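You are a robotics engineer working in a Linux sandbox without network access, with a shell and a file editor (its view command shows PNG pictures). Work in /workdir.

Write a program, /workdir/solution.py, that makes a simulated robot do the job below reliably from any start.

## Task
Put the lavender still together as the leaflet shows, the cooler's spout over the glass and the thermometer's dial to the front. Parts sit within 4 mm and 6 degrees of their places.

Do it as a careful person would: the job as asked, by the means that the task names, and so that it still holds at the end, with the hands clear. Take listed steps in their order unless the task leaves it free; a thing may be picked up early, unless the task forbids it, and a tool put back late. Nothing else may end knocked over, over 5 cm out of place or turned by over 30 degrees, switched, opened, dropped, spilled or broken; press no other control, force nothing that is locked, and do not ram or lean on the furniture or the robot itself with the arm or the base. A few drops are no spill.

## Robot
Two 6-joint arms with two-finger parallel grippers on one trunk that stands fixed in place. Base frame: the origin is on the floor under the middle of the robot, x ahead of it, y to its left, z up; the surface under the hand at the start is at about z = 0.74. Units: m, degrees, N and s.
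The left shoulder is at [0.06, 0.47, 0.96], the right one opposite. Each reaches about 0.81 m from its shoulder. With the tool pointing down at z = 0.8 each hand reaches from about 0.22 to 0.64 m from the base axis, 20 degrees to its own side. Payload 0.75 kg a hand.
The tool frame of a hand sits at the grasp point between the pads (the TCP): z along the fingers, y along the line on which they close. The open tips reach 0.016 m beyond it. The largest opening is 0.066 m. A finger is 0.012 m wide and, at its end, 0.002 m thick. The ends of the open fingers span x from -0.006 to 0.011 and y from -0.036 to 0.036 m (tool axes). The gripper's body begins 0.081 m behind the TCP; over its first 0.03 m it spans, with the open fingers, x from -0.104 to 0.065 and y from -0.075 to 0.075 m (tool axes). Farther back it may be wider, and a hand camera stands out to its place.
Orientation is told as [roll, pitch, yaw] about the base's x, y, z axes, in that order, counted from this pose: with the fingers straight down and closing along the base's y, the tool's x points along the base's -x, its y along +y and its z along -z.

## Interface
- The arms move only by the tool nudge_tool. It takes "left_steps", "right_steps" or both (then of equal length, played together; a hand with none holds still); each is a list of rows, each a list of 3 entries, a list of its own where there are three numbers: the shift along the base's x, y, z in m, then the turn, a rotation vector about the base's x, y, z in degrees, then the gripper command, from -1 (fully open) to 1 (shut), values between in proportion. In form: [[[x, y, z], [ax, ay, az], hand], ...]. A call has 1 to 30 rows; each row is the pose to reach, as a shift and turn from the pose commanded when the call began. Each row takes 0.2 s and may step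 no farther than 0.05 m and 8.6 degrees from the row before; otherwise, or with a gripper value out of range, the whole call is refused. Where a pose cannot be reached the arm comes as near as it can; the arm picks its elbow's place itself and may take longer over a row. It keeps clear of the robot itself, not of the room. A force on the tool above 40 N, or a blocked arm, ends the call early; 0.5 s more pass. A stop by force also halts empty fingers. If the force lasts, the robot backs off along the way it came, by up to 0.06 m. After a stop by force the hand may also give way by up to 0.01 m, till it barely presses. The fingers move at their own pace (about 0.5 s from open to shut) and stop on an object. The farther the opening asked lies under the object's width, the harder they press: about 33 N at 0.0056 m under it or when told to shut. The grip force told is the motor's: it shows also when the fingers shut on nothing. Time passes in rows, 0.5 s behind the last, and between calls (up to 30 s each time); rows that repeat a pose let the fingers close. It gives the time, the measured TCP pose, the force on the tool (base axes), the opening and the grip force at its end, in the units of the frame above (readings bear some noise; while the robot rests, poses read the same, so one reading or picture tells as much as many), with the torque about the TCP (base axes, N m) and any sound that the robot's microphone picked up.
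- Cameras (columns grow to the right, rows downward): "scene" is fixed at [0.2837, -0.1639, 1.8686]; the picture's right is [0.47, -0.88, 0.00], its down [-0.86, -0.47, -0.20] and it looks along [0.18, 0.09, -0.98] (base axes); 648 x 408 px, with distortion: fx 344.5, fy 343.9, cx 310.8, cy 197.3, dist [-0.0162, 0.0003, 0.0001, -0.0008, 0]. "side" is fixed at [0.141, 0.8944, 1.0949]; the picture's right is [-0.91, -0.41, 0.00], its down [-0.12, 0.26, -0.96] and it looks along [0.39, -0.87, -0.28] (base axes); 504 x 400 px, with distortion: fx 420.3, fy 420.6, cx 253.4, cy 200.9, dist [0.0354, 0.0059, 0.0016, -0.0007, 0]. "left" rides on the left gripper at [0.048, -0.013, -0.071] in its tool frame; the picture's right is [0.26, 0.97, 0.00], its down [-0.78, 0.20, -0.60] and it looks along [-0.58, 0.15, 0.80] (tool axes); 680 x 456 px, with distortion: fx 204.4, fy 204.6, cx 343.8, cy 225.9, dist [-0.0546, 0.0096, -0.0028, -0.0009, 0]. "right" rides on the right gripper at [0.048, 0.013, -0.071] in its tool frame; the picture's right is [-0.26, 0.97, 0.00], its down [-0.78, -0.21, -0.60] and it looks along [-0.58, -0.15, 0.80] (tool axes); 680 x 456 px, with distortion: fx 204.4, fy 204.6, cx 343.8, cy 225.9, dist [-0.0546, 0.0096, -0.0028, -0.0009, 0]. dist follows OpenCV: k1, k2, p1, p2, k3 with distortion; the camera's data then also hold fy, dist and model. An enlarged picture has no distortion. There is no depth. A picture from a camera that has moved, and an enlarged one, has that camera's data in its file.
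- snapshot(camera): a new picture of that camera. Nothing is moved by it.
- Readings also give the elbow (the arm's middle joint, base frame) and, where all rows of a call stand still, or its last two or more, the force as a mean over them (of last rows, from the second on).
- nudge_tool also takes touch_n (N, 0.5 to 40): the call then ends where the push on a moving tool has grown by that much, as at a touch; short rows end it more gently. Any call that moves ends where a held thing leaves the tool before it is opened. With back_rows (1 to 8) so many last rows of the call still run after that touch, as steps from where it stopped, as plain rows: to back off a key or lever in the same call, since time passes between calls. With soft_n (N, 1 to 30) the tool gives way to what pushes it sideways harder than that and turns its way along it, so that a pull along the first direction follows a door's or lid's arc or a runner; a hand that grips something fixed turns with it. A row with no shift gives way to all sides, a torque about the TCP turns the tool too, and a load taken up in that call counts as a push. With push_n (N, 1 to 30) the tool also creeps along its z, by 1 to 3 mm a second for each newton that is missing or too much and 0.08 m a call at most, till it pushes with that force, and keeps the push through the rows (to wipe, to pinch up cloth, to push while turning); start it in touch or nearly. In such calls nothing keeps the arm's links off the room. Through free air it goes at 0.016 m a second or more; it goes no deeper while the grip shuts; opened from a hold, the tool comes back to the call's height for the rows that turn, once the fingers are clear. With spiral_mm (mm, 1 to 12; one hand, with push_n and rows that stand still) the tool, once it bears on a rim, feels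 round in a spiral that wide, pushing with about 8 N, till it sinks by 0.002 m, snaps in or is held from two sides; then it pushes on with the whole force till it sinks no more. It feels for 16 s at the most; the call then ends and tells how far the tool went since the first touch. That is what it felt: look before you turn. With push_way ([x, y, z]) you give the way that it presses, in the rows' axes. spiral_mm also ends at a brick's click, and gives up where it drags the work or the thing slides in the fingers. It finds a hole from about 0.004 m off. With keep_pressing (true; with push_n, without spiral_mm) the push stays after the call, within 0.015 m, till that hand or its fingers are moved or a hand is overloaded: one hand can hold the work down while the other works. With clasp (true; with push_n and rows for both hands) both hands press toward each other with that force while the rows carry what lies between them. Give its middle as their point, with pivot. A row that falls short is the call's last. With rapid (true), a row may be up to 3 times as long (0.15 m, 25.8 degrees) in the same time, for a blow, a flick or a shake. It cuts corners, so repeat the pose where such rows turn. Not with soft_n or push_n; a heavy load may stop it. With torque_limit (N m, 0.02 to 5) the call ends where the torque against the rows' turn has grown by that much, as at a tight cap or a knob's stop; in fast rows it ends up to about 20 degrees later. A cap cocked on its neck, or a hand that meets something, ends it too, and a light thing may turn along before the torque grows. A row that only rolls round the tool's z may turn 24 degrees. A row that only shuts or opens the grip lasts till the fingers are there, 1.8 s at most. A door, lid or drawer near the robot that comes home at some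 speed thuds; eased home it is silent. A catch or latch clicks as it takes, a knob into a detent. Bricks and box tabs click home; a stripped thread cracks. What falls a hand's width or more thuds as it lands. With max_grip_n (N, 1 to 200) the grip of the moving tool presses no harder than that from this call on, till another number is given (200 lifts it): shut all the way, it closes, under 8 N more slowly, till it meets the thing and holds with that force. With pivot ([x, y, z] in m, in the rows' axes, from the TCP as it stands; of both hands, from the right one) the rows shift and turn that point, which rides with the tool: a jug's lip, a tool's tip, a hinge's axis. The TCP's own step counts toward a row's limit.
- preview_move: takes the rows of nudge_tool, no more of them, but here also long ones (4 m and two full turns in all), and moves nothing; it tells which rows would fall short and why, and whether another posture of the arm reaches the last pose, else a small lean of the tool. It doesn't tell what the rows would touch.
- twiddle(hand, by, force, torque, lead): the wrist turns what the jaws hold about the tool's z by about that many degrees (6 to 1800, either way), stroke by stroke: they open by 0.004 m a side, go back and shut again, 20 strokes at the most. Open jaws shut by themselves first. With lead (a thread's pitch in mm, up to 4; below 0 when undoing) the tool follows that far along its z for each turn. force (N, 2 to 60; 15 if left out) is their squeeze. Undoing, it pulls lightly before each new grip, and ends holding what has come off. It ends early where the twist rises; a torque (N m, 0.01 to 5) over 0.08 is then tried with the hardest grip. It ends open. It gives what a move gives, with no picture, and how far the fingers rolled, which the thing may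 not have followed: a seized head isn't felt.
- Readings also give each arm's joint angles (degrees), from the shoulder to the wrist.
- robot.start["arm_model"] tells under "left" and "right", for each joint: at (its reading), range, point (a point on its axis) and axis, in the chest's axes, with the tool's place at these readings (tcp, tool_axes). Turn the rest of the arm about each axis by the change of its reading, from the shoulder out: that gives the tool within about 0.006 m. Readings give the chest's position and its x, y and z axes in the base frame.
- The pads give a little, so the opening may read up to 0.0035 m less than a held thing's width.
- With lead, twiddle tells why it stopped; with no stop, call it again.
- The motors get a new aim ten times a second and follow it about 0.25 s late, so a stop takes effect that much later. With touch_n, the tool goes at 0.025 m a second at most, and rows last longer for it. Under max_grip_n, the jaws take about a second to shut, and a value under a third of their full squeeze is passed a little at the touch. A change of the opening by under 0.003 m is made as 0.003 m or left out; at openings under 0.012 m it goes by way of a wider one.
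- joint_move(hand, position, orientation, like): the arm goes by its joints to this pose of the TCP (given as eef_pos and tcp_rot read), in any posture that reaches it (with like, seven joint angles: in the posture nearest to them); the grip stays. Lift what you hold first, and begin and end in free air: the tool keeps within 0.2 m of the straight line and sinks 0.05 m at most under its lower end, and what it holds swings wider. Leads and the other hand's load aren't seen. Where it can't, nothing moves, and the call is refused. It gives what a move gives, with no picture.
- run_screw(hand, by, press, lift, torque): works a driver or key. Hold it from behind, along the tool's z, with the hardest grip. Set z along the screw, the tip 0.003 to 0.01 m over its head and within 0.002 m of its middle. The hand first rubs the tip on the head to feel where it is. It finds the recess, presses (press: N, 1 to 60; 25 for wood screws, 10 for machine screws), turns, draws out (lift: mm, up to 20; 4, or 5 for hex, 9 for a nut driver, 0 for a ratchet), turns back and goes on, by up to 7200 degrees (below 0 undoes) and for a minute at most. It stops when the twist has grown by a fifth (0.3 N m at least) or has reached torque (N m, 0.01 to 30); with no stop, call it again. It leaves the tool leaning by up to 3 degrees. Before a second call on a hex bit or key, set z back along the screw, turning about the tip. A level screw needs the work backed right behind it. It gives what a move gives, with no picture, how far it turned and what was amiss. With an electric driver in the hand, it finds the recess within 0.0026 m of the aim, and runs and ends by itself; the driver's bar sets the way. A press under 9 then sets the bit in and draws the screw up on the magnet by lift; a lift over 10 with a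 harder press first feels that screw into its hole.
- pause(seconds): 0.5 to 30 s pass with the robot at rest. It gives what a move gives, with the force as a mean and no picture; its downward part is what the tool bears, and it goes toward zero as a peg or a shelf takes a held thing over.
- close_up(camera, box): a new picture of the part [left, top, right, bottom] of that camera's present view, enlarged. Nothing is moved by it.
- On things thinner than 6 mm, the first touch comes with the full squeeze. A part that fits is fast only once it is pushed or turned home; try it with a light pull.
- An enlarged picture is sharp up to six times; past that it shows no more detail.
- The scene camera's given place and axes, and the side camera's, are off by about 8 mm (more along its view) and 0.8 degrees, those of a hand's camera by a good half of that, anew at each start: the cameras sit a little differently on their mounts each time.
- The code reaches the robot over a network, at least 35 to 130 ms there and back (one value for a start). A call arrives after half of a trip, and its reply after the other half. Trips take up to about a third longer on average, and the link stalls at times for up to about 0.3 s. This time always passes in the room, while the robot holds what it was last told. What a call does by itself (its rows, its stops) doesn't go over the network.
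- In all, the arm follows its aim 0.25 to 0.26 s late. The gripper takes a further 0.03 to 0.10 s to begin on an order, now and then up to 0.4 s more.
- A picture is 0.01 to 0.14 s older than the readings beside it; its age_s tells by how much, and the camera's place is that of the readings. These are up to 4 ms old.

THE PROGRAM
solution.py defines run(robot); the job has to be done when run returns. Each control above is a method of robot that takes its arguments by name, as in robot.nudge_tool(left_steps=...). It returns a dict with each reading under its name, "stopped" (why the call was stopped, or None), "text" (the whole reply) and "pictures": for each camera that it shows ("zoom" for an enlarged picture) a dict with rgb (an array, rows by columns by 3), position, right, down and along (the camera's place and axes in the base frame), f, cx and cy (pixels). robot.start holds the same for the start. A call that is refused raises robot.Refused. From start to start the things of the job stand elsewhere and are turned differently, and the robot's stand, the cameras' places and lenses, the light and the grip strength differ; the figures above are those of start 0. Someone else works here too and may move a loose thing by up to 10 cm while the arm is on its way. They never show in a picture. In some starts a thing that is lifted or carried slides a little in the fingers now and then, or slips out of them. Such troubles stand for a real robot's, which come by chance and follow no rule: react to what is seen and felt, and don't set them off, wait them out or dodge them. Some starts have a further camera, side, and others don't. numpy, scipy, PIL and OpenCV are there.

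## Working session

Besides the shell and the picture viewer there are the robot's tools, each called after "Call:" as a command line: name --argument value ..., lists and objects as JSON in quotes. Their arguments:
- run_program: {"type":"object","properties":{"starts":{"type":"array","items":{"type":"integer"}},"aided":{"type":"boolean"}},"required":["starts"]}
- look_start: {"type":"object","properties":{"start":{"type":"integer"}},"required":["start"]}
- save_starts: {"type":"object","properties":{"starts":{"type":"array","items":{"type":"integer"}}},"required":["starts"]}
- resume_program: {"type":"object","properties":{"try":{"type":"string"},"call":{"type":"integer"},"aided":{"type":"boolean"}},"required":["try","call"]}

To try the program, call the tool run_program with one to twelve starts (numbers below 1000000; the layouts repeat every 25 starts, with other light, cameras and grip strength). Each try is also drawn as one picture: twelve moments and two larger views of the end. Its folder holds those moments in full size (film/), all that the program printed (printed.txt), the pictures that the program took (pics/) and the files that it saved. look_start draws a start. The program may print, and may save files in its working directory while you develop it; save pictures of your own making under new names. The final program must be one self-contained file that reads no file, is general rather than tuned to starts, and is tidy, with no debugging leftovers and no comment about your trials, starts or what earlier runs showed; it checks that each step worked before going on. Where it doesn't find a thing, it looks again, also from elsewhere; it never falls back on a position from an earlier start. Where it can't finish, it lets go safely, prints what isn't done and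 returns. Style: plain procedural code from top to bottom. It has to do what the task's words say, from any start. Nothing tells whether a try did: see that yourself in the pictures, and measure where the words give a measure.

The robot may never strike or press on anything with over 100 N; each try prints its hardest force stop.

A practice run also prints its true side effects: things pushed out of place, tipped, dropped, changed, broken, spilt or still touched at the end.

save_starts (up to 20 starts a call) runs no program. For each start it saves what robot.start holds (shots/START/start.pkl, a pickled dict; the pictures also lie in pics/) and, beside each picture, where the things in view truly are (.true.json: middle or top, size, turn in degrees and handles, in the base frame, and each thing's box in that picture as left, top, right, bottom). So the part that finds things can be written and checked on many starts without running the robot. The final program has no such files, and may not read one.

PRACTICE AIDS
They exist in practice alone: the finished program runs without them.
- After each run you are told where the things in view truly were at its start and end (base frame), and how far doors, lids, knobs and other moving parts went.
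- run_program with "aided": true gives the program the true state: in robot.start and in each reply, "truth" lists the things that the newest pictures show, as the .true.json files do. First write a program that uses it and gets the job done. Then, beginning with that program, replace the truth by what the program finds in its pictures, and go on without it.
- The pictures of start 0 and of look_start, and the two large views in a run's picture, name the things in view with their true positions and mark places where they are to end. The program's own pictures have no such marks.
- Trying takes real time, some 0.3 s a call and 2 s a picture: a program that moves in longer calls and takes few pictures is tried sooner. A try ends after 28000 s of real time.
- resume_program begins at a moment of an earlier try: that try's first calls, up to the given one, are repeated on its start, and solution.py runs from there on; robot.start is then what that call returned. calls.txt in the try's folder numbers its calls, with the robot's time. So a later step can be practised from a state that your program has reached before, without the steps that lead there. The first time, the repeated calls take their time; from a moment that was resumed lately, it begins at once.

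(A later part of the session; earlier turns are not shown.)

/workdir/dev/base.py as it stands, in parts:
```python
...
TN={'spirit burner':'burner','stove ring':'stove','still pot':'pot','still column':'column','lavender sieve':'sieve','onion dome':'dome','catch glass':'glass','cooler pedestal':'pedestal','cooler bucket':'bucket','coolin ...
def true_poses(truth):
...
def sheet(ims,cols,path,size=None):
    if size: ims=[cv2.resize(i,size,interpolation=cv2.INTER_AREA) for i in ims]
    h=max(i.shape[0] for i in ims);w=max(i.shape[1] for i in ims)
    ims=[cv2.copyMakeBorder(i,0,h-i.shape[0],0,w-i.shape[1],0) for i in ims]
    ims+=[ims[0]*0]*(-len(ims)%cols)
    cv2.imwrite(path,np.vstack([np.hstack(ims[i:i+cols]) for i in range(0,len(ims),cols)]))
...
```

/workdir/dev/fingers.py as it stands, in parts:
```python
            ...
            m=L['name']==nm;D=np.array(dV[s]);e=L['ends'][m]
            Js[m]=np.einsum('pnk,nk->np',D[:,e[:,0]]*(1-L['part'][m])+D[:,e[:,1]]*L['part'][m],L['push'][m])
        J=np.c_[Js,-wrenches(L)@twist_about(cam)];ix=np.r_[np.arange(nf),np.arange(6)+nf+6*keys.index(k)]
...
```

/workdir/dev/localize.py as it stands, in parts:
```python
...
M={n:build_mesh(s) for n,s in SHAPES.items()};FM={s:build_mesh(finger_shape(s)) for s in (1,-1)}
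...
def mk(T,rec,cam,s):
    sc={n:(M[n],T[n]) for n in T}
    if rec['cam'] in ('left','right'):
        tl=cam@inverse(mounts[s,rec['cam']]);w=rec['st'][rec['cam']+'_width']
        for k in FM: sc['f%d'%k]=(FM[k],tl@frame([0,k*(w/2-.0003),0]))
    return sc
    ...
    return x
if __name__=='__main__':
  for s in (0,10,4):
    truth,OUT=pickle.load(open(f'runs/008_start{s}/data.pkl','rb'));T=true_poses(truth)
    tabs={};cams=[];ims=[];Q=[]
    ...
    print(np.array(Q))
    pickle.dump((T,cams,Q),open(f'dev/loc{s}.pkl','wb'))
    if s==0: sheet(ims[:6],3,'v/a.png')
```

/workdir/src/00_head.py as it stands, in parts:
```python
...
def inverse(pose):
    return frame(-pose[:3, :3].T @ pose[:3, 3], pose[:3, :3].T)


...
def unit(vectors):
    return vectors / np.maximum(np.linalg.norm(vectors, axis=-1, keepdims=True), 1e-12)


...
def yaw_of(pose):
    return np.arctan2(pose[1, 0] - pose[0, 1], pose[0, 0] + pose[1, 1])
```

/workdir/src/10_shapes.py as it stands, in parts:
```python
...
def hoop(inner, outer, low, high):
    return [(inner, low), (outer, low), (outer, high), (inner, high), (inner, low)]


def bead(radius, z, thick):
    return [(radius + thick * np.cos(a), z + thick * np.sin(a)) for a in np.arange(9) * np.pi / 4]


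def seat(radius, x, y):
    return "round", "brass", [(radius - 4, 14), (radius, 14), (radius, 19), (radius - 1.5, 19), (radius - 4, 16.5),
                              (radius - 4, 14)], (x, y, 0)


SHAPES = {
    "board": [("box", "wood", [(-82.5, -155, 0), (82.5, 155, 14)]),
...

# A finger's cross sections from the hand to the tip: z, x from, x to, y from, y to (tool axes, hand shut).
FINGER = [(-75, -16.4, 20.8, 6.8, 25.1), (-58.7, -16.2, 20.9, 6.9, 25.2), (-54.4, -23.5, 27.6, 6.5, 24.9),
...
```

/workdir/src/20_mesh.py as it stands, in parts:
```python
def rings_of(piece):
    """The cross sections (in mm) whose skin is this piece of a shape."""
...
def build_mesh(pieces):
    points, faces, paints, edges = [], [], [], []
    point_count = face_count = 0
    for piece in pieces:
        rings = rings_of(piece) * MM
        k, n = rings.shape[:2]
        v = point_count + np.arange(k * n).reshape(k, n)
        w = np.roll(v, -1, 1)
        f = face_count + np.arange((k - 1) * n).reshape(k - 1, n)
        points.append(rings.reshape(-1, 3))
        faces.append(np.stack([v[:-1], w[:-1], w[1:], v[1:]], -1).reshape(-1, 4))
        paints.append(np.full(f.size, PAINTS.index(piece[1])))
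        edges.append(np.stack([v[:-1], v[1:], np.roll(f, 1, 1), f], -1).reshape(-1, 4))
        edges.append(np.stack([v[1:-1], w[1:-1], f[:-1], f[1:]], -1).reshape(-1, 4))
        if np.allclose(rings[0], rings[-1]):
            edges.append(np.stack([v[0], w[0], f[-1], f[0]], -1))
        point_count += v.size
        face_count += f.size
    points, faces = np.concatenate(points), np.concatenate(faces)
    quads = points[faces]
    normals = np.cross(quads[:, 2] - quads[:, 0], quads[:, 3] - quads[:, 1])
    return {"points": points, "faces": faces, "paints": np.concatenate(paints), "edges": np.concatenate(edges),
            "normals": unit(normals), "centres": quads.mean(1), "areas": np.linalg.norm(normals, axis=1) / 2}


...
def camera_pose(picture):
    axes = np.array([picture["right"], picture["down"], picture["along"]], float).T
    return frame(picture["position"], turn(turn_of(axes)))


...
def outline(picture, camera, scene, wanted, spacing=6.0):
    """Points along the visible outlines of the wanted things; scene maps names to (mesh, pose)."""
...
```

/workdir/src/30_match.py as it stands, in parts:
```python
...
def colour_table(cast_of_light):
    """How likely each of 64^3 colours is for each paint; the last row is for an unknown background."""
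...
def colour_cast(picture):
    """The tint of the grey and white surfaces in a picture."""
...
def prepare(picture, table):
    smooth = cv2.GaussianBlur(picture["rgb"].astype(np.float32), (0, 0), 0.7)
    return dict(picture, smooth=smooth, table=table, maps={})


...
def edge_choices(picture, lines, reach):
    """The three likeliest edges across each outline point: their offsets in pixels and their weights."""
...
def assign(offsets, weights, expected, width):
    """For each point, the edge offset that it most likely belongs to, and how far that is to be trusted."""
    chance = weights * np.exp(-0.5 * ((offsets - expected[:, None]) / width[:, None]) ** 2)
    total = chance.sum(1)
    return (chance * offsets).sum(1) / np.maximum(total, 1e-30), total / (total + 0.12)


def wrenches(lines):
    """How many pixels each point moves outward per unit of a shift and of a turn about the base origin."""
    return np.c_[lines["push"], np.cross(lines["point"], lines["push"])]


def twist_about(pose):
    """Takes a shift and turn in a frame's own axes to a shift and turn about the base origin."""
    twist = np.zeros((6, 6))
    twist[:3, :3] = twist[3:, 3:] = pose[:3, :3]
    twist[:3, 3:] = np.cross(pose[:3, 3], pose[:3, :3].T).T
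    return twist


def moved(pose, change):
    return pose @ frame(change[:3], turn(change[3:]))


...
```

View /workdir/v/a.png

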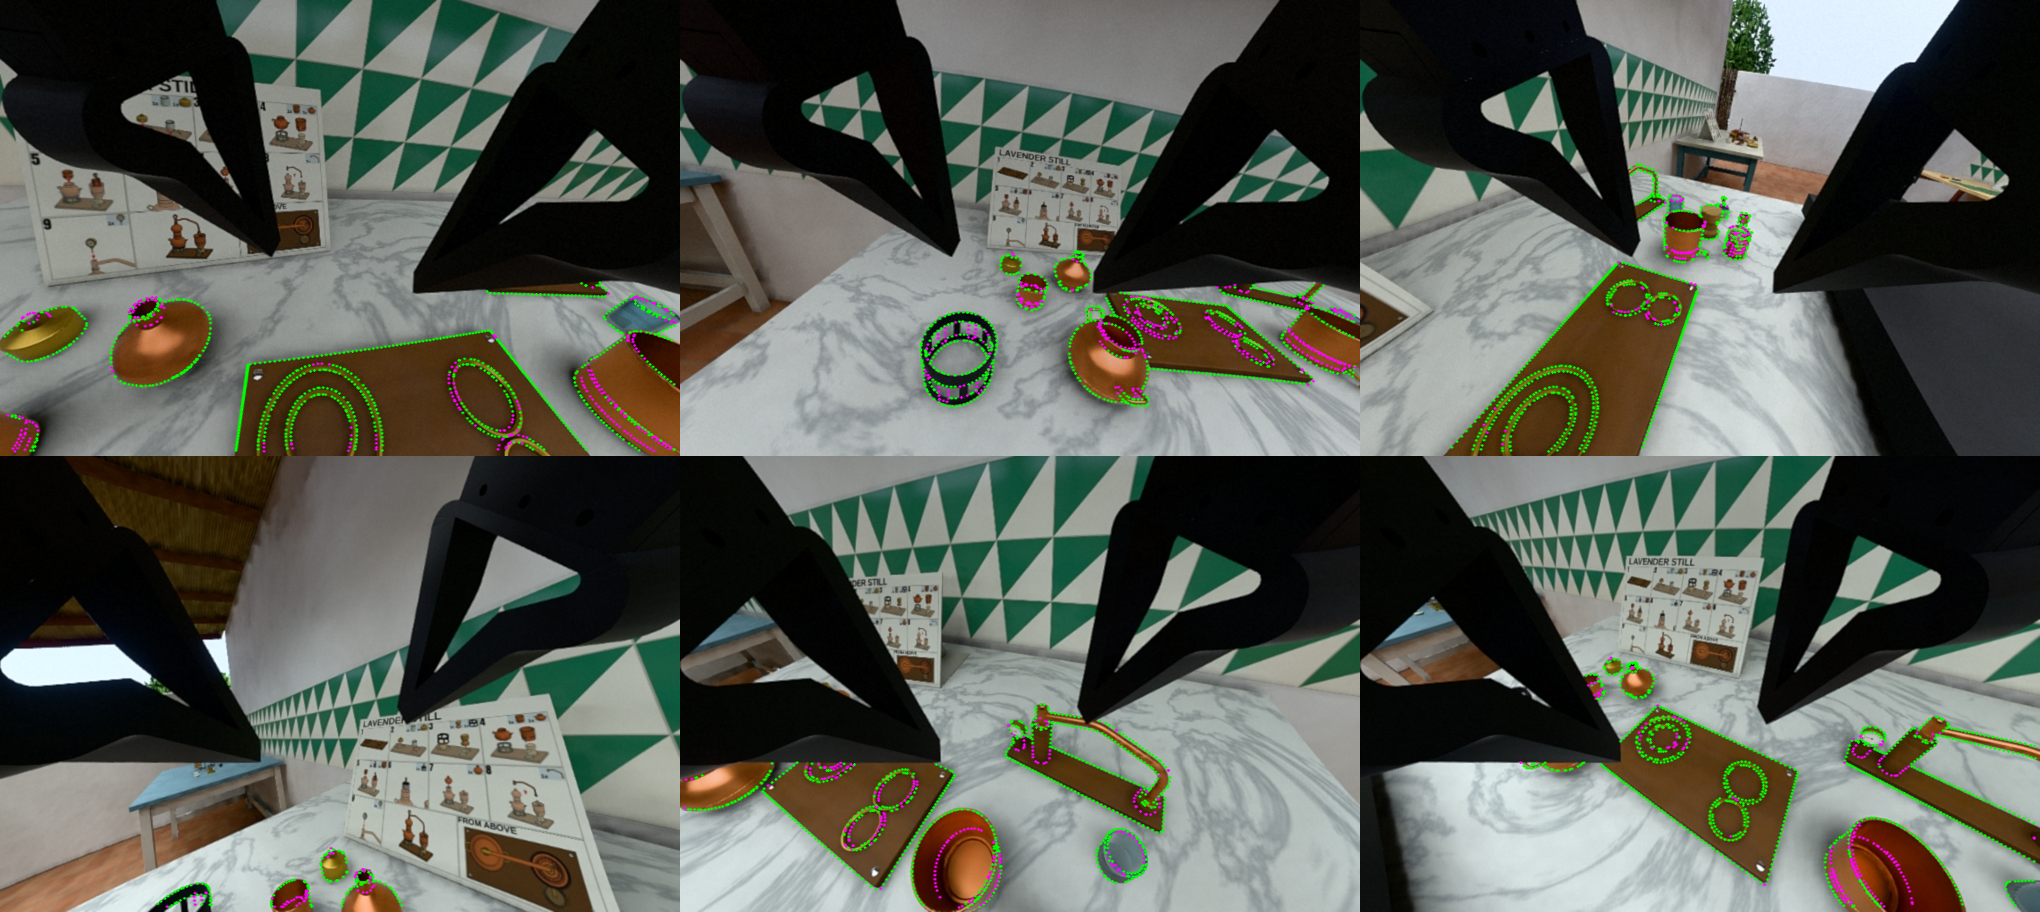

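```bash
cd /workdir; cat > dev/shapefit.py <<'EOF'
import re
SRC=open('/workdir/src/10_shapes.py').read()
def blocks(src):
    a=src.index('SHAPES = {');b=src.index('\n}\n',a)
    ms=list(re.finditer(r'\n    "(\w+)": ',src[a:b]))
    return {m.group(1):(a+m.end(),(a+ms[i+1].start() if i+1<len(ms) else b)) for i,m in enumerate(ms)}
class Shape:
    def __init__(s,name,text,sig=1.5):
        s.name=name;s.text=text
        skip=[m.span() for m in re.finditer(r'range\([^)]*\)|in \([^)]*\)|np\.pi / \d+',text)]
        s.spans=[m.span() for m in re.finditer(r'(?<![\w.])\d+\.?\d*',text) if float(m.group())!=0 and not any(a<=m.start()<b for a,b in skip)]
        s.x0=np.array([float(text[a:b]) for a,b in s.spans]);s.x=s.x0.copy();s.sig=np.full(len(s.x),sig)
        s.update(True)
    def txt(s,x,fmt='%.6f'):
        t=s.text
        for (a,b),v in list(zip(s.spans,x))[::-1]:
            w=fmt%v
            if fmt!='%.6f': w=w.rstrip('0').rstrip('.')
            t=t[:a]+w+t[b:]
        return t
    def ev(s,x): return eval('('+s.txt(x).rstrip().rstrip(',')+')')
    def update(s,der=False):
        s.mesh=build_mesh(s.ev(s.x))
        if der:
            D=[]
            for i in range(len(s.x)):
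                y=s.x.copy();y[i]+=1e-3
                p=np.concatenate([rings_of(q).reshape(-1,3) for q in s.ev(y)])*MM
                D.append((p-s.mesh['points'])/1e-3 if p.shape==s.mesh['points'].shape else s.mesh['points']*0)
            s.D=np.array(D);s.sig=np.minimum(s.sig,s.sig*1.5e-3/np.maximum(np.abs(s.D).max((1,2)),1e-9))
    def jac(s,L,m,R):
        e=L['ends'][m];push=L['push'][m]@R
        return np.einsum('pnk,nk->np',s.D[:,e[:,0]]*(1-L['part'][m])+s.D[:,e[:,1]]*L['part'][m],push)
def load_shapes(): return {n:Shape(n,SRC[a:b]) for n,(a,b) in blocks(SRC).items()}
def save_shapes(SH,names,path='/workdir/src/10_shapes.py'):
    src=SRC
    for n,(a,b) in list(blocks(SRC).items())[::-1]:
        if n in names: src=src[:a]+SH[n].txt(SH[n].x,'%.1f')+src[b:]
    open(path,'w').write(src)
EOF
cat > dev/ba.py <<'EOF'
exec(open('dev/localize.py').read().split("if __name__")[0]);exec(open('dev/shapefit.py').read())
SH=load_shapes();n=0;IX={}
def alloc(k,m):
    global n
    IX[k]=np.arange(n,n+m);n+=m
for k,s in SH.items(): alloc(k,len(s.x))
D={}
for s in (0,10,4):
    truth,OUT=pickle.load(open(f'runs/008_start{s}/data.pkl','rb'));T,cams,Q=pickle.load(open(f'dev/loc{s}.pkl','rb'))
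    tabs={}
    for r in OUT:
        if r['cam'] not in tabs: tabs[r['cam']]=colour_table(colour_cast(r['pics'][0][1]))
    D[s]=dict(OUT=OUT,T=T,T0=true_poses(truth),cams=cams,Q=Q,tabs=tabs)
    for k in T: alloc((s,k),3)
    for i in range(len(OUT)): alloc((s,i),6)
PL=[0,1,5]
sched=eval(sys.argv[1]) if len(sys.argv)>1 else [(2.5,),(2,),(1.5,),(1,),(.7,),(.5,),(.4,)]
for it,(mm,) in enumerate(sched):
    H=np.zeros((n,n));g=np.zeros(n);st={k:[0,0,0] for k in SH}
    for k,s in SH.items(): H[IX[k],IX[k]]=1/s.sig**2;g[IX[k]]=(s.x0-s.x)/s.sig**2;M[k]=s.mesh
    for s,d in D.items():
        T=d['T']
        for k in T:
            sg=np.array([.35*MM,.35*MM,.35*DEG]);ix=IX[s,k]
            if k in d['T0']:
                e=inverse(T[k])@d['T0'][k];H[ix,ix]=1/sg**2;g[ix]=np.r_[e[:2,3],yaw_of(e)]/sg**2
            else: H[ix,ix]=1/(sg*20)**2
        for i,r in enumerate(d['OUT']):
            ic=IX[s,i];H[ic,ic]=1/np.array([.01]*3+[.02]*3)**2
            if d['Q'][i]<.3 or r['tag']=='fingers': continue
            for nm,P in r['pics']:
                cam=d['cams'][i]@inverse(camera_pose(r['pics'][0][1]))@camera_pose(P)
                L=outline(P,cam,mk(T,r,cam,s),list(T),5)
                if L is None: continue
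                wd=np.hypot(.7,mm*MM*L['scale']);P=prepare(P,d['tabs'][r['cam']])
                o,wt=edge_choices(P,L,int(min(25,3+2*np.percentile(wd,80))));t,c=assign(o,wt,wd*0,wd)
                W=c/wd**2/3;w=wrenches(L);Jc=-w@twist_about(cam)
                for k in np.unique(L['name']):
                    m=L['name']==k;J=np.c_[SH[k].jac(L,m,T[k][:3,:3]),(w[m]@twist_about(T[k]))[:,PL],Jc[m]];ix=np.r_[IX[k],IX[s,k],ic]
                    H[np.ix_(ix,ix)]+=J.T@(J*W[m,None]);g[ix]+=J.T@(W*t)[m]
                    z=m&(L['scale']>1500);st[k][0]+=z.sum();st[k][1]+=c[z].sum();st[k][2]+=(c*(t/L['scale'])**2)[z].sum()
    x=np.linalg.solve(H,g)
    for k,s in SH.items(): s.x+=x[IX[k]];s.update()
    for s,d in D.items():
        for k in d['T']: v=np.zeros(6);v[PL]=x[IX[s,k]];d['T'][k]=moved(d['T'][k],v)
        d['cams']=[moved(c,x[IX[s,i]]) for i,c in enumerate(d['cams'])]
    print(it,' '.join('%s %.2f/%.2f'%(k,v[1]/v[0],1000*np.sqrt(v[2]/v[1])) for k,v in st.items() if v[0]),flush=True)
save_shapes(SH,list(SH))
for s,d in D.items(): pickle.dump((d['T'],d['cams'],d['Q']),open(f'dev/loc{s}.pkl','wb'));print(d['T']['board'][:3,3]*1000,yaw_of(d['T']['board'])/DEG)
EOF
cat > dev/over.py <<'EOF'
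exec(open('dev/localize.py').read().split("if __name__")[0])
want=sys.argv[1].split(',');per=int(sys.argv[2]);C={k:[] for k in want}
for s in (0,10,4):
    truth,OUT=pickle.load(open(f'runs/008_start{s}/data.pkl','rb'));T,cams,Q=pickle.load(open(f'dev/loc{s}.pkl','rb'))
    for i,r in enumerate(OUT):
        for nm,P in r['pics'][1:]:
            k=TN.get(nm,nm)
            if k not in want or Q[i]<.3: continue
            cam=cams[i]@inverse(camera_pose(r['pics'][0][1]))@camera_pose(P);L=outline(P,cam,mk(T,r,cam,s),[k]+['rest']*(k in('pipe','dial')),6)
            if L is None: continue
            m=L['name']==k
            if m.sum()<5: continue
            lo,hi=L['pixel'][m].min(0),L['pixel'][m].max(0);c=(lo+hi)/2;sz=(hi-lo).max()*1.25;f=480/sz
            im=cv2.warpAffine(P['rgb'][...,::-1],np.array([[f,0,240-f*c[0]],[0,f,240-f*c[1]]]),(480,480),flags=cv2.INTER_CUBIC)
            for u in (L['pixel']-c)*f+240: cv2.circle(im,(int(u[0]*16),int(u[1]*16)),14,(0,255,0),-1,cv2.LINE_AA,4)
            C[k].append((m.sum(),im[::-1,::-1] if r['cam'] in('left','right') else im))
sheet([im for k in want for _,im in sorted(C[k],key=lambda a:-a[0])[:per]],4,'v/a.png')
EOF
cp src/10_shapes.py dev/shapes_v0.py; time python3 dev/ba.py | tail -n 5; sed -n '/^SHAPES/,/^}/p' src/10_shapes.py; python3 dev/over.py board,burner,glass,stove,pedestal,pot,bucket,column,coil,sieve,dome,pipe 1
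```

```text
5 board 0.69/0.44 rest 0.73/0.35 burner 0.79/0.36 glass 0.76/0.34 stove 0.52/0.44 pedestal 0.83/0.24 pot 0.68/0.35 bucket 0.69/0.31 column 0.71/0.28 coil 0.61/0.37 sieve 0.70/0.28 dome 0.68/0.39 pipe 0.84/0.28 dial 0.80/0.27
6 board 0.66/0.39 rest 0.72/0.31 burner 0.79/0.32 glass 0.74/0.32 stove 0.50/0.36 pedestal 0.82/0.23 pot 0.66/0.32 bucket 0.67/0.28 column 0.70/0.27 coil 0.59/0.31 sieve 0.69/0.26 dome 0.64/0.33 pipe 0.83/0.27 dial 0.79/0.23
[510.97  -0.33 740.  ] 0.07157876595639158
[511.02   0.18 740.  ] 0.04286427353229548
[510.98   0.12 740.  ] 0.02881190629272444
SHAPES = {
    "board": [("box", "wood", [(-80.3, -154.8, 0), (83.4, 154.6, 12.6)]),
              seat(52.3, 19.5, 85.2), seat(30.2, 19.5, 85.3), seat(33.2, 19.5, -85.2), seat(27.2, -42.6, -85.1)],
    "rest": [("box", "wood", [(-25.8, -194.3, 0), (25.1, 59.6, 10.3)]),
             ("round", "wood", [(0, 12), (15.9, 10.9), (15.8, 98.4), (0, 100)]),
             ("round", "wood", [(0, 12), (16.1, 11.1), (15.6, 25.1), (0, 26)], (0, -170.2, 0)),
             ("round", "wood", [(0, 12), (11, 10.6), (10.8, 38.4), (0, 38.9)], (0, 45.9, 0))],
    "burner": [("round", "brass", [(0, 0), (24.4, 0), (24, -1.6), (24.7, 19.9), (23.5, 21.7), (9, 27.5), (8.6, 33.4), (0, 34.9)]),
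               ("round", "white", [(0, 33.8), (3.4, 34.9), (4, 38.5), (2.3, 39.8), (0, 40.7)])],
    "glass": [("round", "glass", [(0, 0), (21.8, 0), (21.9, 48.9), (0, 50)]),
              ("round", "blue", bead(21.1, 50.1, 1.3))],
    "stove": [("round", "black", hoop(42.6, 47.5, 0, 6.9)), ("round", "black", hoop(43.3, 46.9, 37.8, 55.1))]
             + [("box", "black", [(44.6, -5.6, 8.2), (44.1, 6.5, 37.7)], angle) for angle in range(0, 360, 60)],
    "pedestal": [("round", "oak", [(0, 0), (27.6, 0), (27.8, 1.8), (27.9, 14.8), (21, 23.3), (20.9, 40.7), (27.9, 48.9), (27.9, 71.5),
                                   (25.6, 73.9), (0, 75.3)])],
    "pot": [("round", "copper", [(0, 0), (41.4, 0), (40, 2), (40, 6), (45.3, 2.7), (52.5, 13), (56.1, 26.2), (53.1, 43.6), (49.4, 50.5),
                                 (41.4, 61), (27.6, 67), (27.7, 85.6), (27.8, 85.4), (26.9, 85.7), (27.9, 83.7), (27.8, 67.6), (0, 70)])]
           + [("tube", "brass", [(-14, s * 52.3, 43.6), (-12.1, s * 66.1, 51.8), (-7.5, s * 69, 53.5), (6.9, s * 69, 53.6),
                                 (12.1, s * 66.1, 51.7), (14.2, s * 52, 43.6)], 2.4) for s in (-1, 1)],
    "bucket": [("round", "copper", [(0, 0), (37.7, 0), (37.8, 2.2), (39.7, 4.1), (43.9, 83.4), (44.3, 83.1), (43.8, 83), (43.9, 83.4),
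                                    (39.7, 3.9), (0, 10)]),
               ("round", "brass", bead(41.1, 28.2, 0.9)),
               ("tube", "brass", [(-39.7, 0, 16.3), (-57.6, 0, 14.7), (-61.5, 0, 11.4), (-62, 0, 2.5)], 3.4)],
    "column": [("round", "copper", [(20, 0), (24, 0), (21.9, -2.8), (26.7, 4.4), (27.8, 5.1), (27.7, 47.7), (27.7, 47.4), (27.5, 47.6),
                                    (28.1, 47.2), (27.6, 5.1), (20.3, 11.4), (20, 0)]),
               ("round", "brass", bead(28.1, 17.7, 0.7))],
    "coil": [("round", "copper", hoop(19.8, 27.8, 0, 3.6)),
             ("tube", "copper", [(23.8 * np.cos(a), 24.1 * np.sin(a), 9.4 + a * 1.6) for a in np.arange(89) * np.pi / 8]
              + [(0, 0, 78.4)], 3.3),
             ("round", "brass", [(0, 86), (10.8, 86.2), (11.5, 103.3), (9.8, 103.9), (11.4, 103.3), (10.9, 86.3), (0, 92)])],
    "sieve": [("round", "steel", [(0, 0), (23.7, 0), (23.3, 27.1), (0, 26)]),
              ("round", "lavender", [(0, 26), (21.9, 27.1), (19.5, 29.5), (0, 29)]),
              ("round", "brass", [(0, 28), (2.8, 28.4), (3, 45.8), (5.8, 46.9), (5.7, 59.4), (5, 60.4), (0, 61.3)])],
    "dome": [("round", "copper", [(0, 0), (24.1, 0), (24, 1.1), (27.3, 5.2), (22, -2.7), (30.5, 12), (38.1, 20.2), (41.5, 31.6), (37.3, 45.4),
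                                  (24.9, 56.7), (10.9, 66.4), (10.5, 84.6), (10.6, 85.7), (10.8, 66.6), (0, 72)]),
             ("round", "brass", bead(11.1, 82.9, 0.8))],
    "pipe": [("round", "copper", [(0, 103), (8.8, 102.4), (8.7, 132.2), (0, 133)]),
             ("round", "brass", [(0, 100), (10, 99.6), (11, 101.8), (0, 103.7)]),
             ("round", "brass", [(0, 26), (10.2, 26.4), (10.8, 28.7), (0, 28.5)], (0, -169.7, 0)),
             ("tube", "copper", [(0, 0, 117), (0, -67.3, 136.3), (0, -79.2, 135.8), (0, -88.4, 133.1), (0, -151.6, 106.3),
                                 (0, -163.1, 95.1), (0, -169.5, 79.7), (0, -169.9, 28)], 5.8)],
    "dial": [("disc", "brass", [(0, -6), (15.1, -6.1), (15.9, -4.9), (15.7, 5.2), (15.3, 5.7), (0, 6)], (0, 0, 59.5)),
             ("disc", "white", [(0, -6.2), (14, -6.6), (14.1, -6.2), (0, -6)], (0, 0, 59.4)),
             ("round", "brass", [(0, 40), (5.1, 39.2), (6.3, 43.4), (0, 46)])],
}
real	1m31.041s
user	1m37.306s
sys	0m0.788s
```

View /workdir/v/a.png

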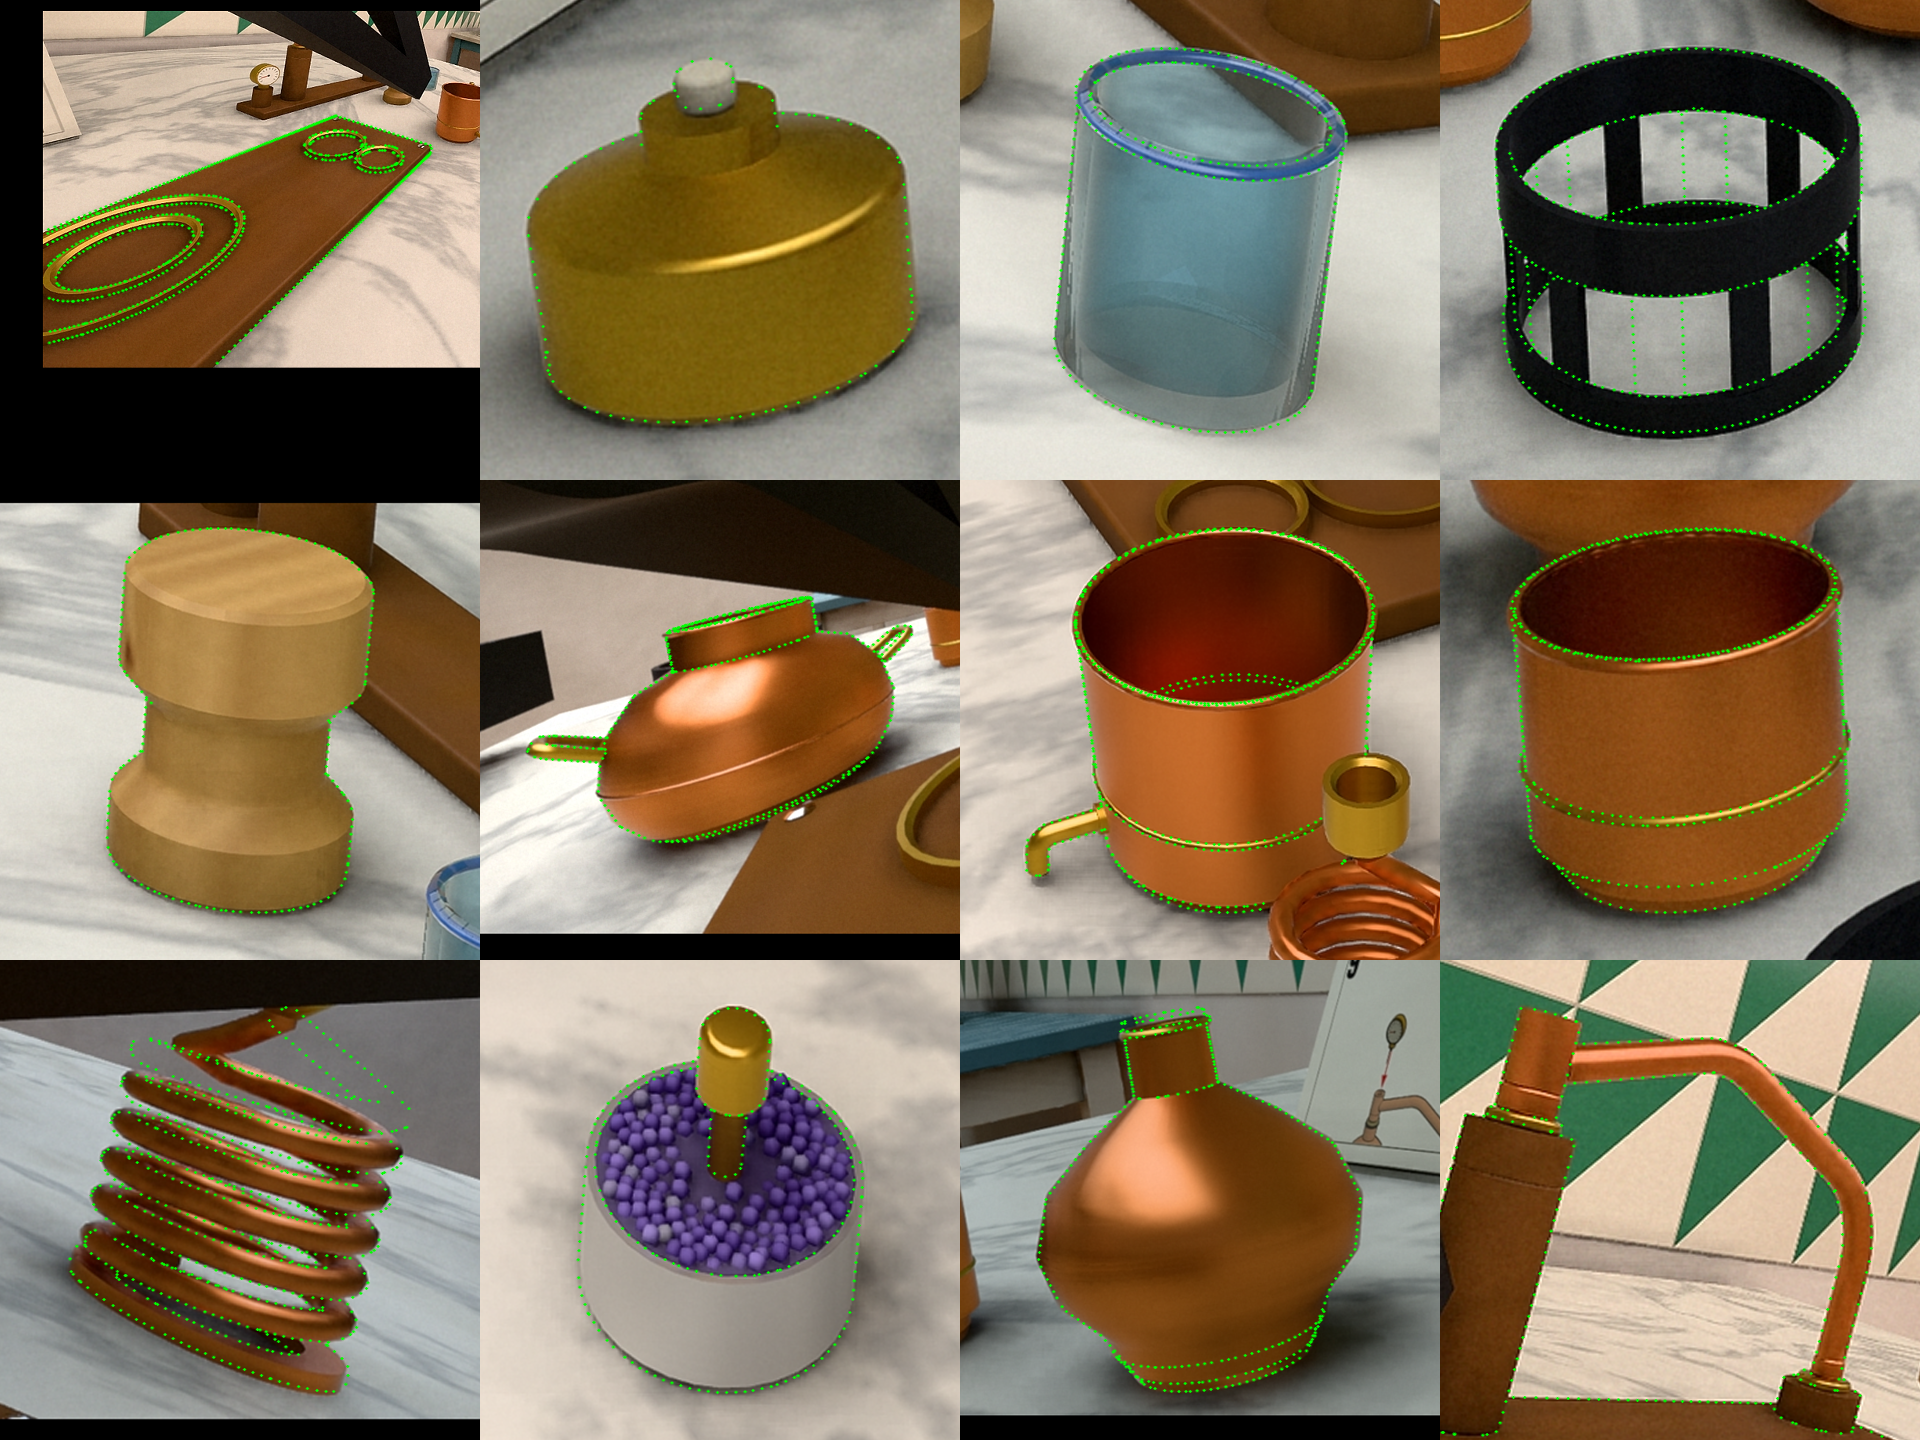

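```bash
cd /workdir; python3 - <<'EOF'
s=open('src/20_mesh.py').read()
s=s.replace('''    return {"points": points, "faces": faces, "paints": np.concatenate(paints), "edges": np.concatenate(edges),
            "normals": unit(normals), "centres": quads.mean(1), "areas": np.linalg.norm(normals, axis=1) / 2}''','''    centres, edges = quads.mean(1), np.concatenate(edges)
    convex = ((centres[edges[:, 3]] - points[edges[:, :2]].mean(1)) * normals[edges[:, 2]]).sum(1) < 0
    return {"points": points, "faces": faces, "paints": np.concatenate(paints), "edges": edges[convex],
            "normals": unit(normals), "centres": centres, "areas": np.linalg.norm(normals, axis=1) / 2}''')
open('src/20_mesh.py','w').write(s)
s=open('src/10_shapes.py').read()
a=s.index('def seat');b=s.index('# A finger')
s=s[:a]+'''SHAPES = {
    "board": [("box", "wood", [(-82.5, -155, 0), (82.5, 155, 15)])]
             + [("round", "brass", [(r - 4, 15), (r, 15), (r, 21), (r - 1.5, 21), (r - 4, 18.5), (r - 4, 15)], (x, y, 0))
                for r, x, y in [(52.3, 18.5, 85), (30.3, 18.5, 85), (33.3, 18.5, -85), (27.3, -43.5, -85)]],
    "rest": [("box", "wood", [(-26, -195, 0), (26, 60, 12)]),
             ("round", "wood", [(0, 12), (16, 12), (16, 100), (0, 100)]),
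             ("round", "wood", [(0, 12), (16, 12), (16, 27), (0, 27)], (0, -170, 0)),
             ("round", "wood", [(0, 12), (11, 12), (11, 40), (0, 40)], (0, 46, 0))],
    "burner": [("round", "brass", [(0, 0), (24, 0), (25, 1), (25, 21.5), (23.5, 23.5), (9, 29), (9, 35), (0, 35)]),
               ("round", "white", [(0, 35), (4, 35), (4, 41), (3, 42), (0, 42)])],
    "glass": [("round", "glass", [(0, 0), (22, 0), (22, 50.5), (0, 50.5)]),
              ("round", "blue", bead(21.1, 51.6, 1.3))],
    "stove": [("round", "black", hoop(43, 47, 0, 8)), ("round", "black", hoop(43, 47, 40, 58))]
             + [("box", "black", [(43, -5, 8), (47, 5, 40)], angle) for angle in range(30, 360, 60)],
    "pedestal": [("round", "oak", [(0, 0), (26.5, 0), (28, 1.5), (28, 16), (21, 25), (21, 42.5), (28, 50.5), (28, 73),
                                   (26, 75), (0, 75)])],
    "pot": [("round", "copper", [(0, 0), (39, 0), (41, 2), (41, 5), (45.5, 5.2), (52, 15), (55, 28), (53, 43),
                                 (49, 53), (41, 62.5), (27.6, 69), (27.6, 86), (28.3, 87), (27.3, 88), (25.7, 87),
                                 (25.7, 68), (0, 68)])]
           + [("tube", "brass", [(-14, s * 52, 45.5), (-12, s * 66, 53.5), (-7, s * 69.5, 55.5), (7, s * 69.5, 55.5),
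                                 (12, s * 66, 53.5), (14, s * 52, 45.5)], 2.6) for s in (-1, 1)],
    "bucket": [("round", "copper", [(0, 0), (37, 0), (38.5, 1.5), (39.7, 6), (43.7, 83), (44.5, 84), (43.5, 85),
                                    (42, 84), (38, 10), (0, 10)]),
               ("round", "brass", bead(41, 30, 0.9)),
               ("tube", "brass", [(-39.7, 0, 18), (-57.6, 0, 16.7), (-61.5, 0, 13.4), (-62, 0, 4.5)], 3.3)],
    "column": [("round", "copper", [(20, 0), (22.5, 0), (24, 1.5), (24, 6.5), (27.6, 7), (27.6, 48), (28.3, 49),
                                    (27.3, 50), (25.7, 49), (25.7, 10), (20, 10), (20, 0)]),
               ("round", "brass", bead(27.8, 19.7, 0.8))],
    "coil": [("round", "copper", hoop(20, 27.6, 0, 5)),
             ("tube", "copper", [(24 * np.cos(a), 24 * np.sin(a), 11 + a * 1.6) for a in np.arange(81) * np.pi / 8]
              + [(23, 0, 66), (0, 0, 82)], 3.4),
             ("round", "brass", [(0, 87), (11, 87), (11, 105), (9.5, 105), (8, 103), (8, 92), (0, 92)])],
    "sieve": [("round", "steel", [(0, 0), (23.5, 0), (23.5, 28), (0, 28)]),
              ("round", "lavender", [(0, 28), (22, 28), (19.5, 31), (0, 31)]),
              ("round", "brass", [(0, 30), (3, 30), (3, 47.5), (6, 48), (6, 61), (4.8, 62), (0, 62)])],
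    "dome": [("round", "copper", [(0, 0), (22.5, 0), (24, 1.5), (24, 6.5), (28, 7), (29.5, 13.5), (38.3, 22), (42, 33.5),
                                  (37.5, 47), (25, 58.5), (11, 68), (11, 85.5), (9, 85.5), (9, 72), (0, 72)]),
             ("round", "brass", bead(11, 85, 1))],
    "pipe": [("round", "copper", [(0, 104), (9, 104), (9, 134), (0, 134)]),
             ("round", "brass", [(0, 101), (11, 101), (11, 103.5), (0, 103.5)]),
             ("round", "brass", [(0, 28), (11, 28), (11, 30.5), (0, 30.5)], (0, -170, 0)),
             ("tube", "copper", [(0, 0, 119), (0, -66, 137.5), (0, -78, 138.5), (0, -89, 135), (0, -151.6, 108),
                                 (0, -163, 97), (0, -169.5, 81), (0, -170, 30)], 6)],
    "dial": [("disc", "brass", [(0, -6), (15, -6), (16, -5), (16, 5), (15, 6), (0, 6)], (0, 0, 61)),
             ("disc", "white", [(0, -6.4), (14, -6.4), (14, -6), (0, -6)], (0, 0, 61)),
             ("round", "brass", [(0, 40.5), (5.5, 40.5), (5.5, 46), (0, 46)])],
}

'''+s[b:]
open('src/10_shapes.py','w').write(s)
s=open('dev/ba.py').read()
s=s.replace("SH[k].jac(L,m,T[k][:3,:3]),","SH[k].jac(L,m,T[k][:3,:3]),").replace("W=c/wd**2/3;","W=c/wd**2/3*np.where(L['scale']>1100,1,.1);")
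s=s.replace("PL=[0,1,5]","""PL=[0,1,5]
if len(sys.argv)>2:
    for d in D.values():
        for c in d['cams']: c[2,3]+=.0017""")
open('dev/ba.py','w').write(s)
s=open('dev/shapefit.py').read()
s=s.replace("sig=1.5):","sig=0.6):").replace(r"np\.pi / \d+'",r"np\.pi / \d+|arange\(\d+\)'")
open('dev/shapefit.py','w').write(s)
EOF
cp src/10_shapes.py dev/shapes_v1.py; time python3 dev/ba.py "[(1.5,),(1,),(.7,),(.5,),(.4,),(.4,)]" 1| tail -n 4; sed -n '/^SHAPES/,/^}/p' src/10_shapes.py
```

```text
5 board 0.84/0.19 rest 0.76/0.15 burner 0.82/0.17 glass 0.75/0.28 stove 0.72/0.17 pedestal 0.85/0.14 pot 0.75/0.26 bucket 0.76/0.22 column 0.76/0.22 coil 0.64/0.23 sieve 0.71/0.22 dome 0.73/0.26 pipe 0.83/0.24 dial 0.80/0.17
[511.71   0.02 740.  ] 0.00087416460526456
[511.63   0.14 740.  ] -0.017660326393081963
[511.84   0.2  740.  ] -0.02970813598639971
SHAPES = {
    "board": [("box", "wood", [(-80.8, -154.1, 0), (82.2, 154.2, 14.9)])]
             + [("round", "brass", [(r - 4, 15), (r, 19.8), (r, 21), (r - 1.6, 21.4), (r - 2.3, 18.6), (r - 4, 15)], (x, y, 0))
                for r, x, y in [(51, 18.1, 85.1), (28.9, 18.1, 85.1), (32, 18.2, -85.1), (26.1, -43.8, -85.1)]],
    "rest": [("box", "wood", [(-25.2, -194.6, 0), (25.4, 59.4, 11)]),
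             ("round", "wood", [(0, 12), (15.9, 11.9), (15.9, 99.6), (0, 100.5)]),
             ("round", "wood", [(0, 12), (16, 11.6), (15.8, 25.6), (0, 27)], (0, -170, 0)),
             ("round", "wood", [(0, 12), (11, 11.7), (10.9, 39.6), (0, 40)], (0, 46, 0))],
    "burner": [("round", "brass", [(0, 0), (23, 0), (24.5, 1.4), (24.8, 21.8), (23.9, 23.9), (8.8, 29.6), (8.8, 35.7), (0, 35)]),
               ("round", "white", [(0, 35.9), (3.8, 36.7), (3.9, 40.8), (2.9, 41.8), (0, 42)])],
    "glass": [("round", "glass", [(0, 0), (21.8, 0), (22, 49.2), (0, 50.5)]),
              ("round", "blue", bead(21.2, 50.6, 1.2))],
    "stove": [("round", "black", hoop(43.3, 47.1, 0, 9.5)), ("round", "black", hoop(43.4, 47, 39.9, 57.5))]
             + [("box", "black", [(43.8, -4.9, 8.3), (46.4, 4.6, 40.1)], angle) for angle in range(30, 360, 60)],
    "pedestal": [("round", "oak", [(0, 0), (26.7, 0), (27.9, 1.5), (28, 15.6), (21, 24), (21, 41.7), (28, 49.8), (27.9, 72.5),
                                   (25.8, 74.7), (0, 75)])],
    "pot": [("round", "copper", [(0, 0), (37.1, 0), (41.1, 2.5), (40.9, 5.2), (47.4, 7.2), (52.7, 15.6), (56.3, 28.7), (53.2, 45.5),
                                 (49.4, 52.7), (41.7, 62.8), (27.8, 69.8), (28.2, 86.4), (28.1, 87.4), (27.1, 87.7), (26.8, 87.2),
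                                 (25.7, 68), (0, 68)])]
           + [("tube", "brass", [(-14, s * 52.2, 45.7), (-12.3, s * 66, 53.9), (-7.5, s * 69, 55.6), (7.2, s * 69, 55.7),
                                 (12.1, s * 66.1, 53.9), (14.2, s * 52.2, 45.9)], 2.4) for s in (-1, 1)],
    "bucket": [("round", "copper", [(0, 0), (36.2, 0), (36.5, 2.7), (39.8, 5.2), (43.9, 82.3), (45, 83.4), (43.5, 84.9),
                                    (42.7, 83.6), (38, 10), (0, 10)]),
               ("round", "brass", bead(41.4, 29.7, 0.9)),
               ("tube", "brass", [(-39.9, 0, 17.7), (-57.6, 0, 16.2), (-61.6, 0, 13), (-62.2, 0, 3.9)], 3.4)],
    "column": [("round", "copper", [(20, 0), (22.9, 0), (23.7, 1.9), (24.4, 6.7), (27.8, 7.5), (27.9, 47.2), (28.9, 48.7),
                                    (27.3, 49.7), (26.7, 49.3), (25.7, 10), (20.3, 10), (20, 0)]),
               ("round", "brass", bead(28, 20, 0.8))],
    "coil": [("round", "copper", hoop(19.9, 27.5, 0, 4.7)),
             ("tube", "copper", [(23.9 * np.cos(a), 24 * np.sin(a), 10.4 + a * 1.7) for a in np.arange(81) * np.pi / 8]
              + [(22.4, 0, 65.5), (0, 0, 80.1)], 3.3),
             ("round", "brass", [(0, 87), (10.9, 87.6), (11.5, 104.6), (9.5, 104.8), (8.6, 102.9), (8, 92), (0, 92)])],
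    "sieve": [("round", "steel", [(0, 0), (23.5, 0), (23.4, 27.7), (0, 28)]),
              ("round", "lavender", [(0, 28), (22, 27.8), (19.5, 30.1), (0, 31)]),
              ("round", "brass", [(0, 30), (2.8, 29.7), (2.9, 47.5), (5.8, 47.5), (5.8, 60.5), (4.7, 61.3), (0, 61.9)])],
    "dome": [("round", "copper", [(0, 0), (22.8, 0), (23.6, 1.9), (24.5, 6.5), (27.7, 7.4), (28.7, 12.7), (38.1, 22), (41.8, 33.8),
                                  (37.3, 47.9), (25.2, 58.7), (10.7, 68.8), (11, 85.5), (9.6, 85.5), (9, 72), (0, 72)]),
             ("round", "brass", bead(11, 84.9, 0.8))],
    "pipe": [("round", "copper", [(0, 104), (8.8, 103.4), (8.8, 133.4), (0, 134.1)]),
             ("round", "brass", [(0, 101), (10.3, 100.7), (10.9, 103.1), (0, 103.6)]),
             ("round", "brass", [(0, 28), (10.3, 26.8), (10.7, 29.2), (0, 30.5)], (0, -169.9, 0)),
             ("tube", "copper", [(0, 0, 118.1), (0, -66, 137), (0, -77.9, 137.2), (0, -88.5, 134), (0, -151.5, 107.2),
                                 (0, -162.8, 96.6), (0, -169.7, 80.8), (0, -170.1, 29.2)], 5.9)],
    "dial": [("disc", "brass", [(0, -6), (15, -6.1), (15.9, -5.1), (15.8, 5.3), (15.2, 5.9), (0, 6)], (0, 0, 60.6)),
             ("disc", "white", [(0, -6.4), (14, -6.5), (14.1, -6.2), (0, -6)], (0, 0, 60.6)),
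             ("round", "brass", [(0, 40.5), (5.6, 40.6), (6.2, 45.8), (0, 46)])],
}
real	1m8.344s
user	1m13.331s
sys	0m0.660s
```

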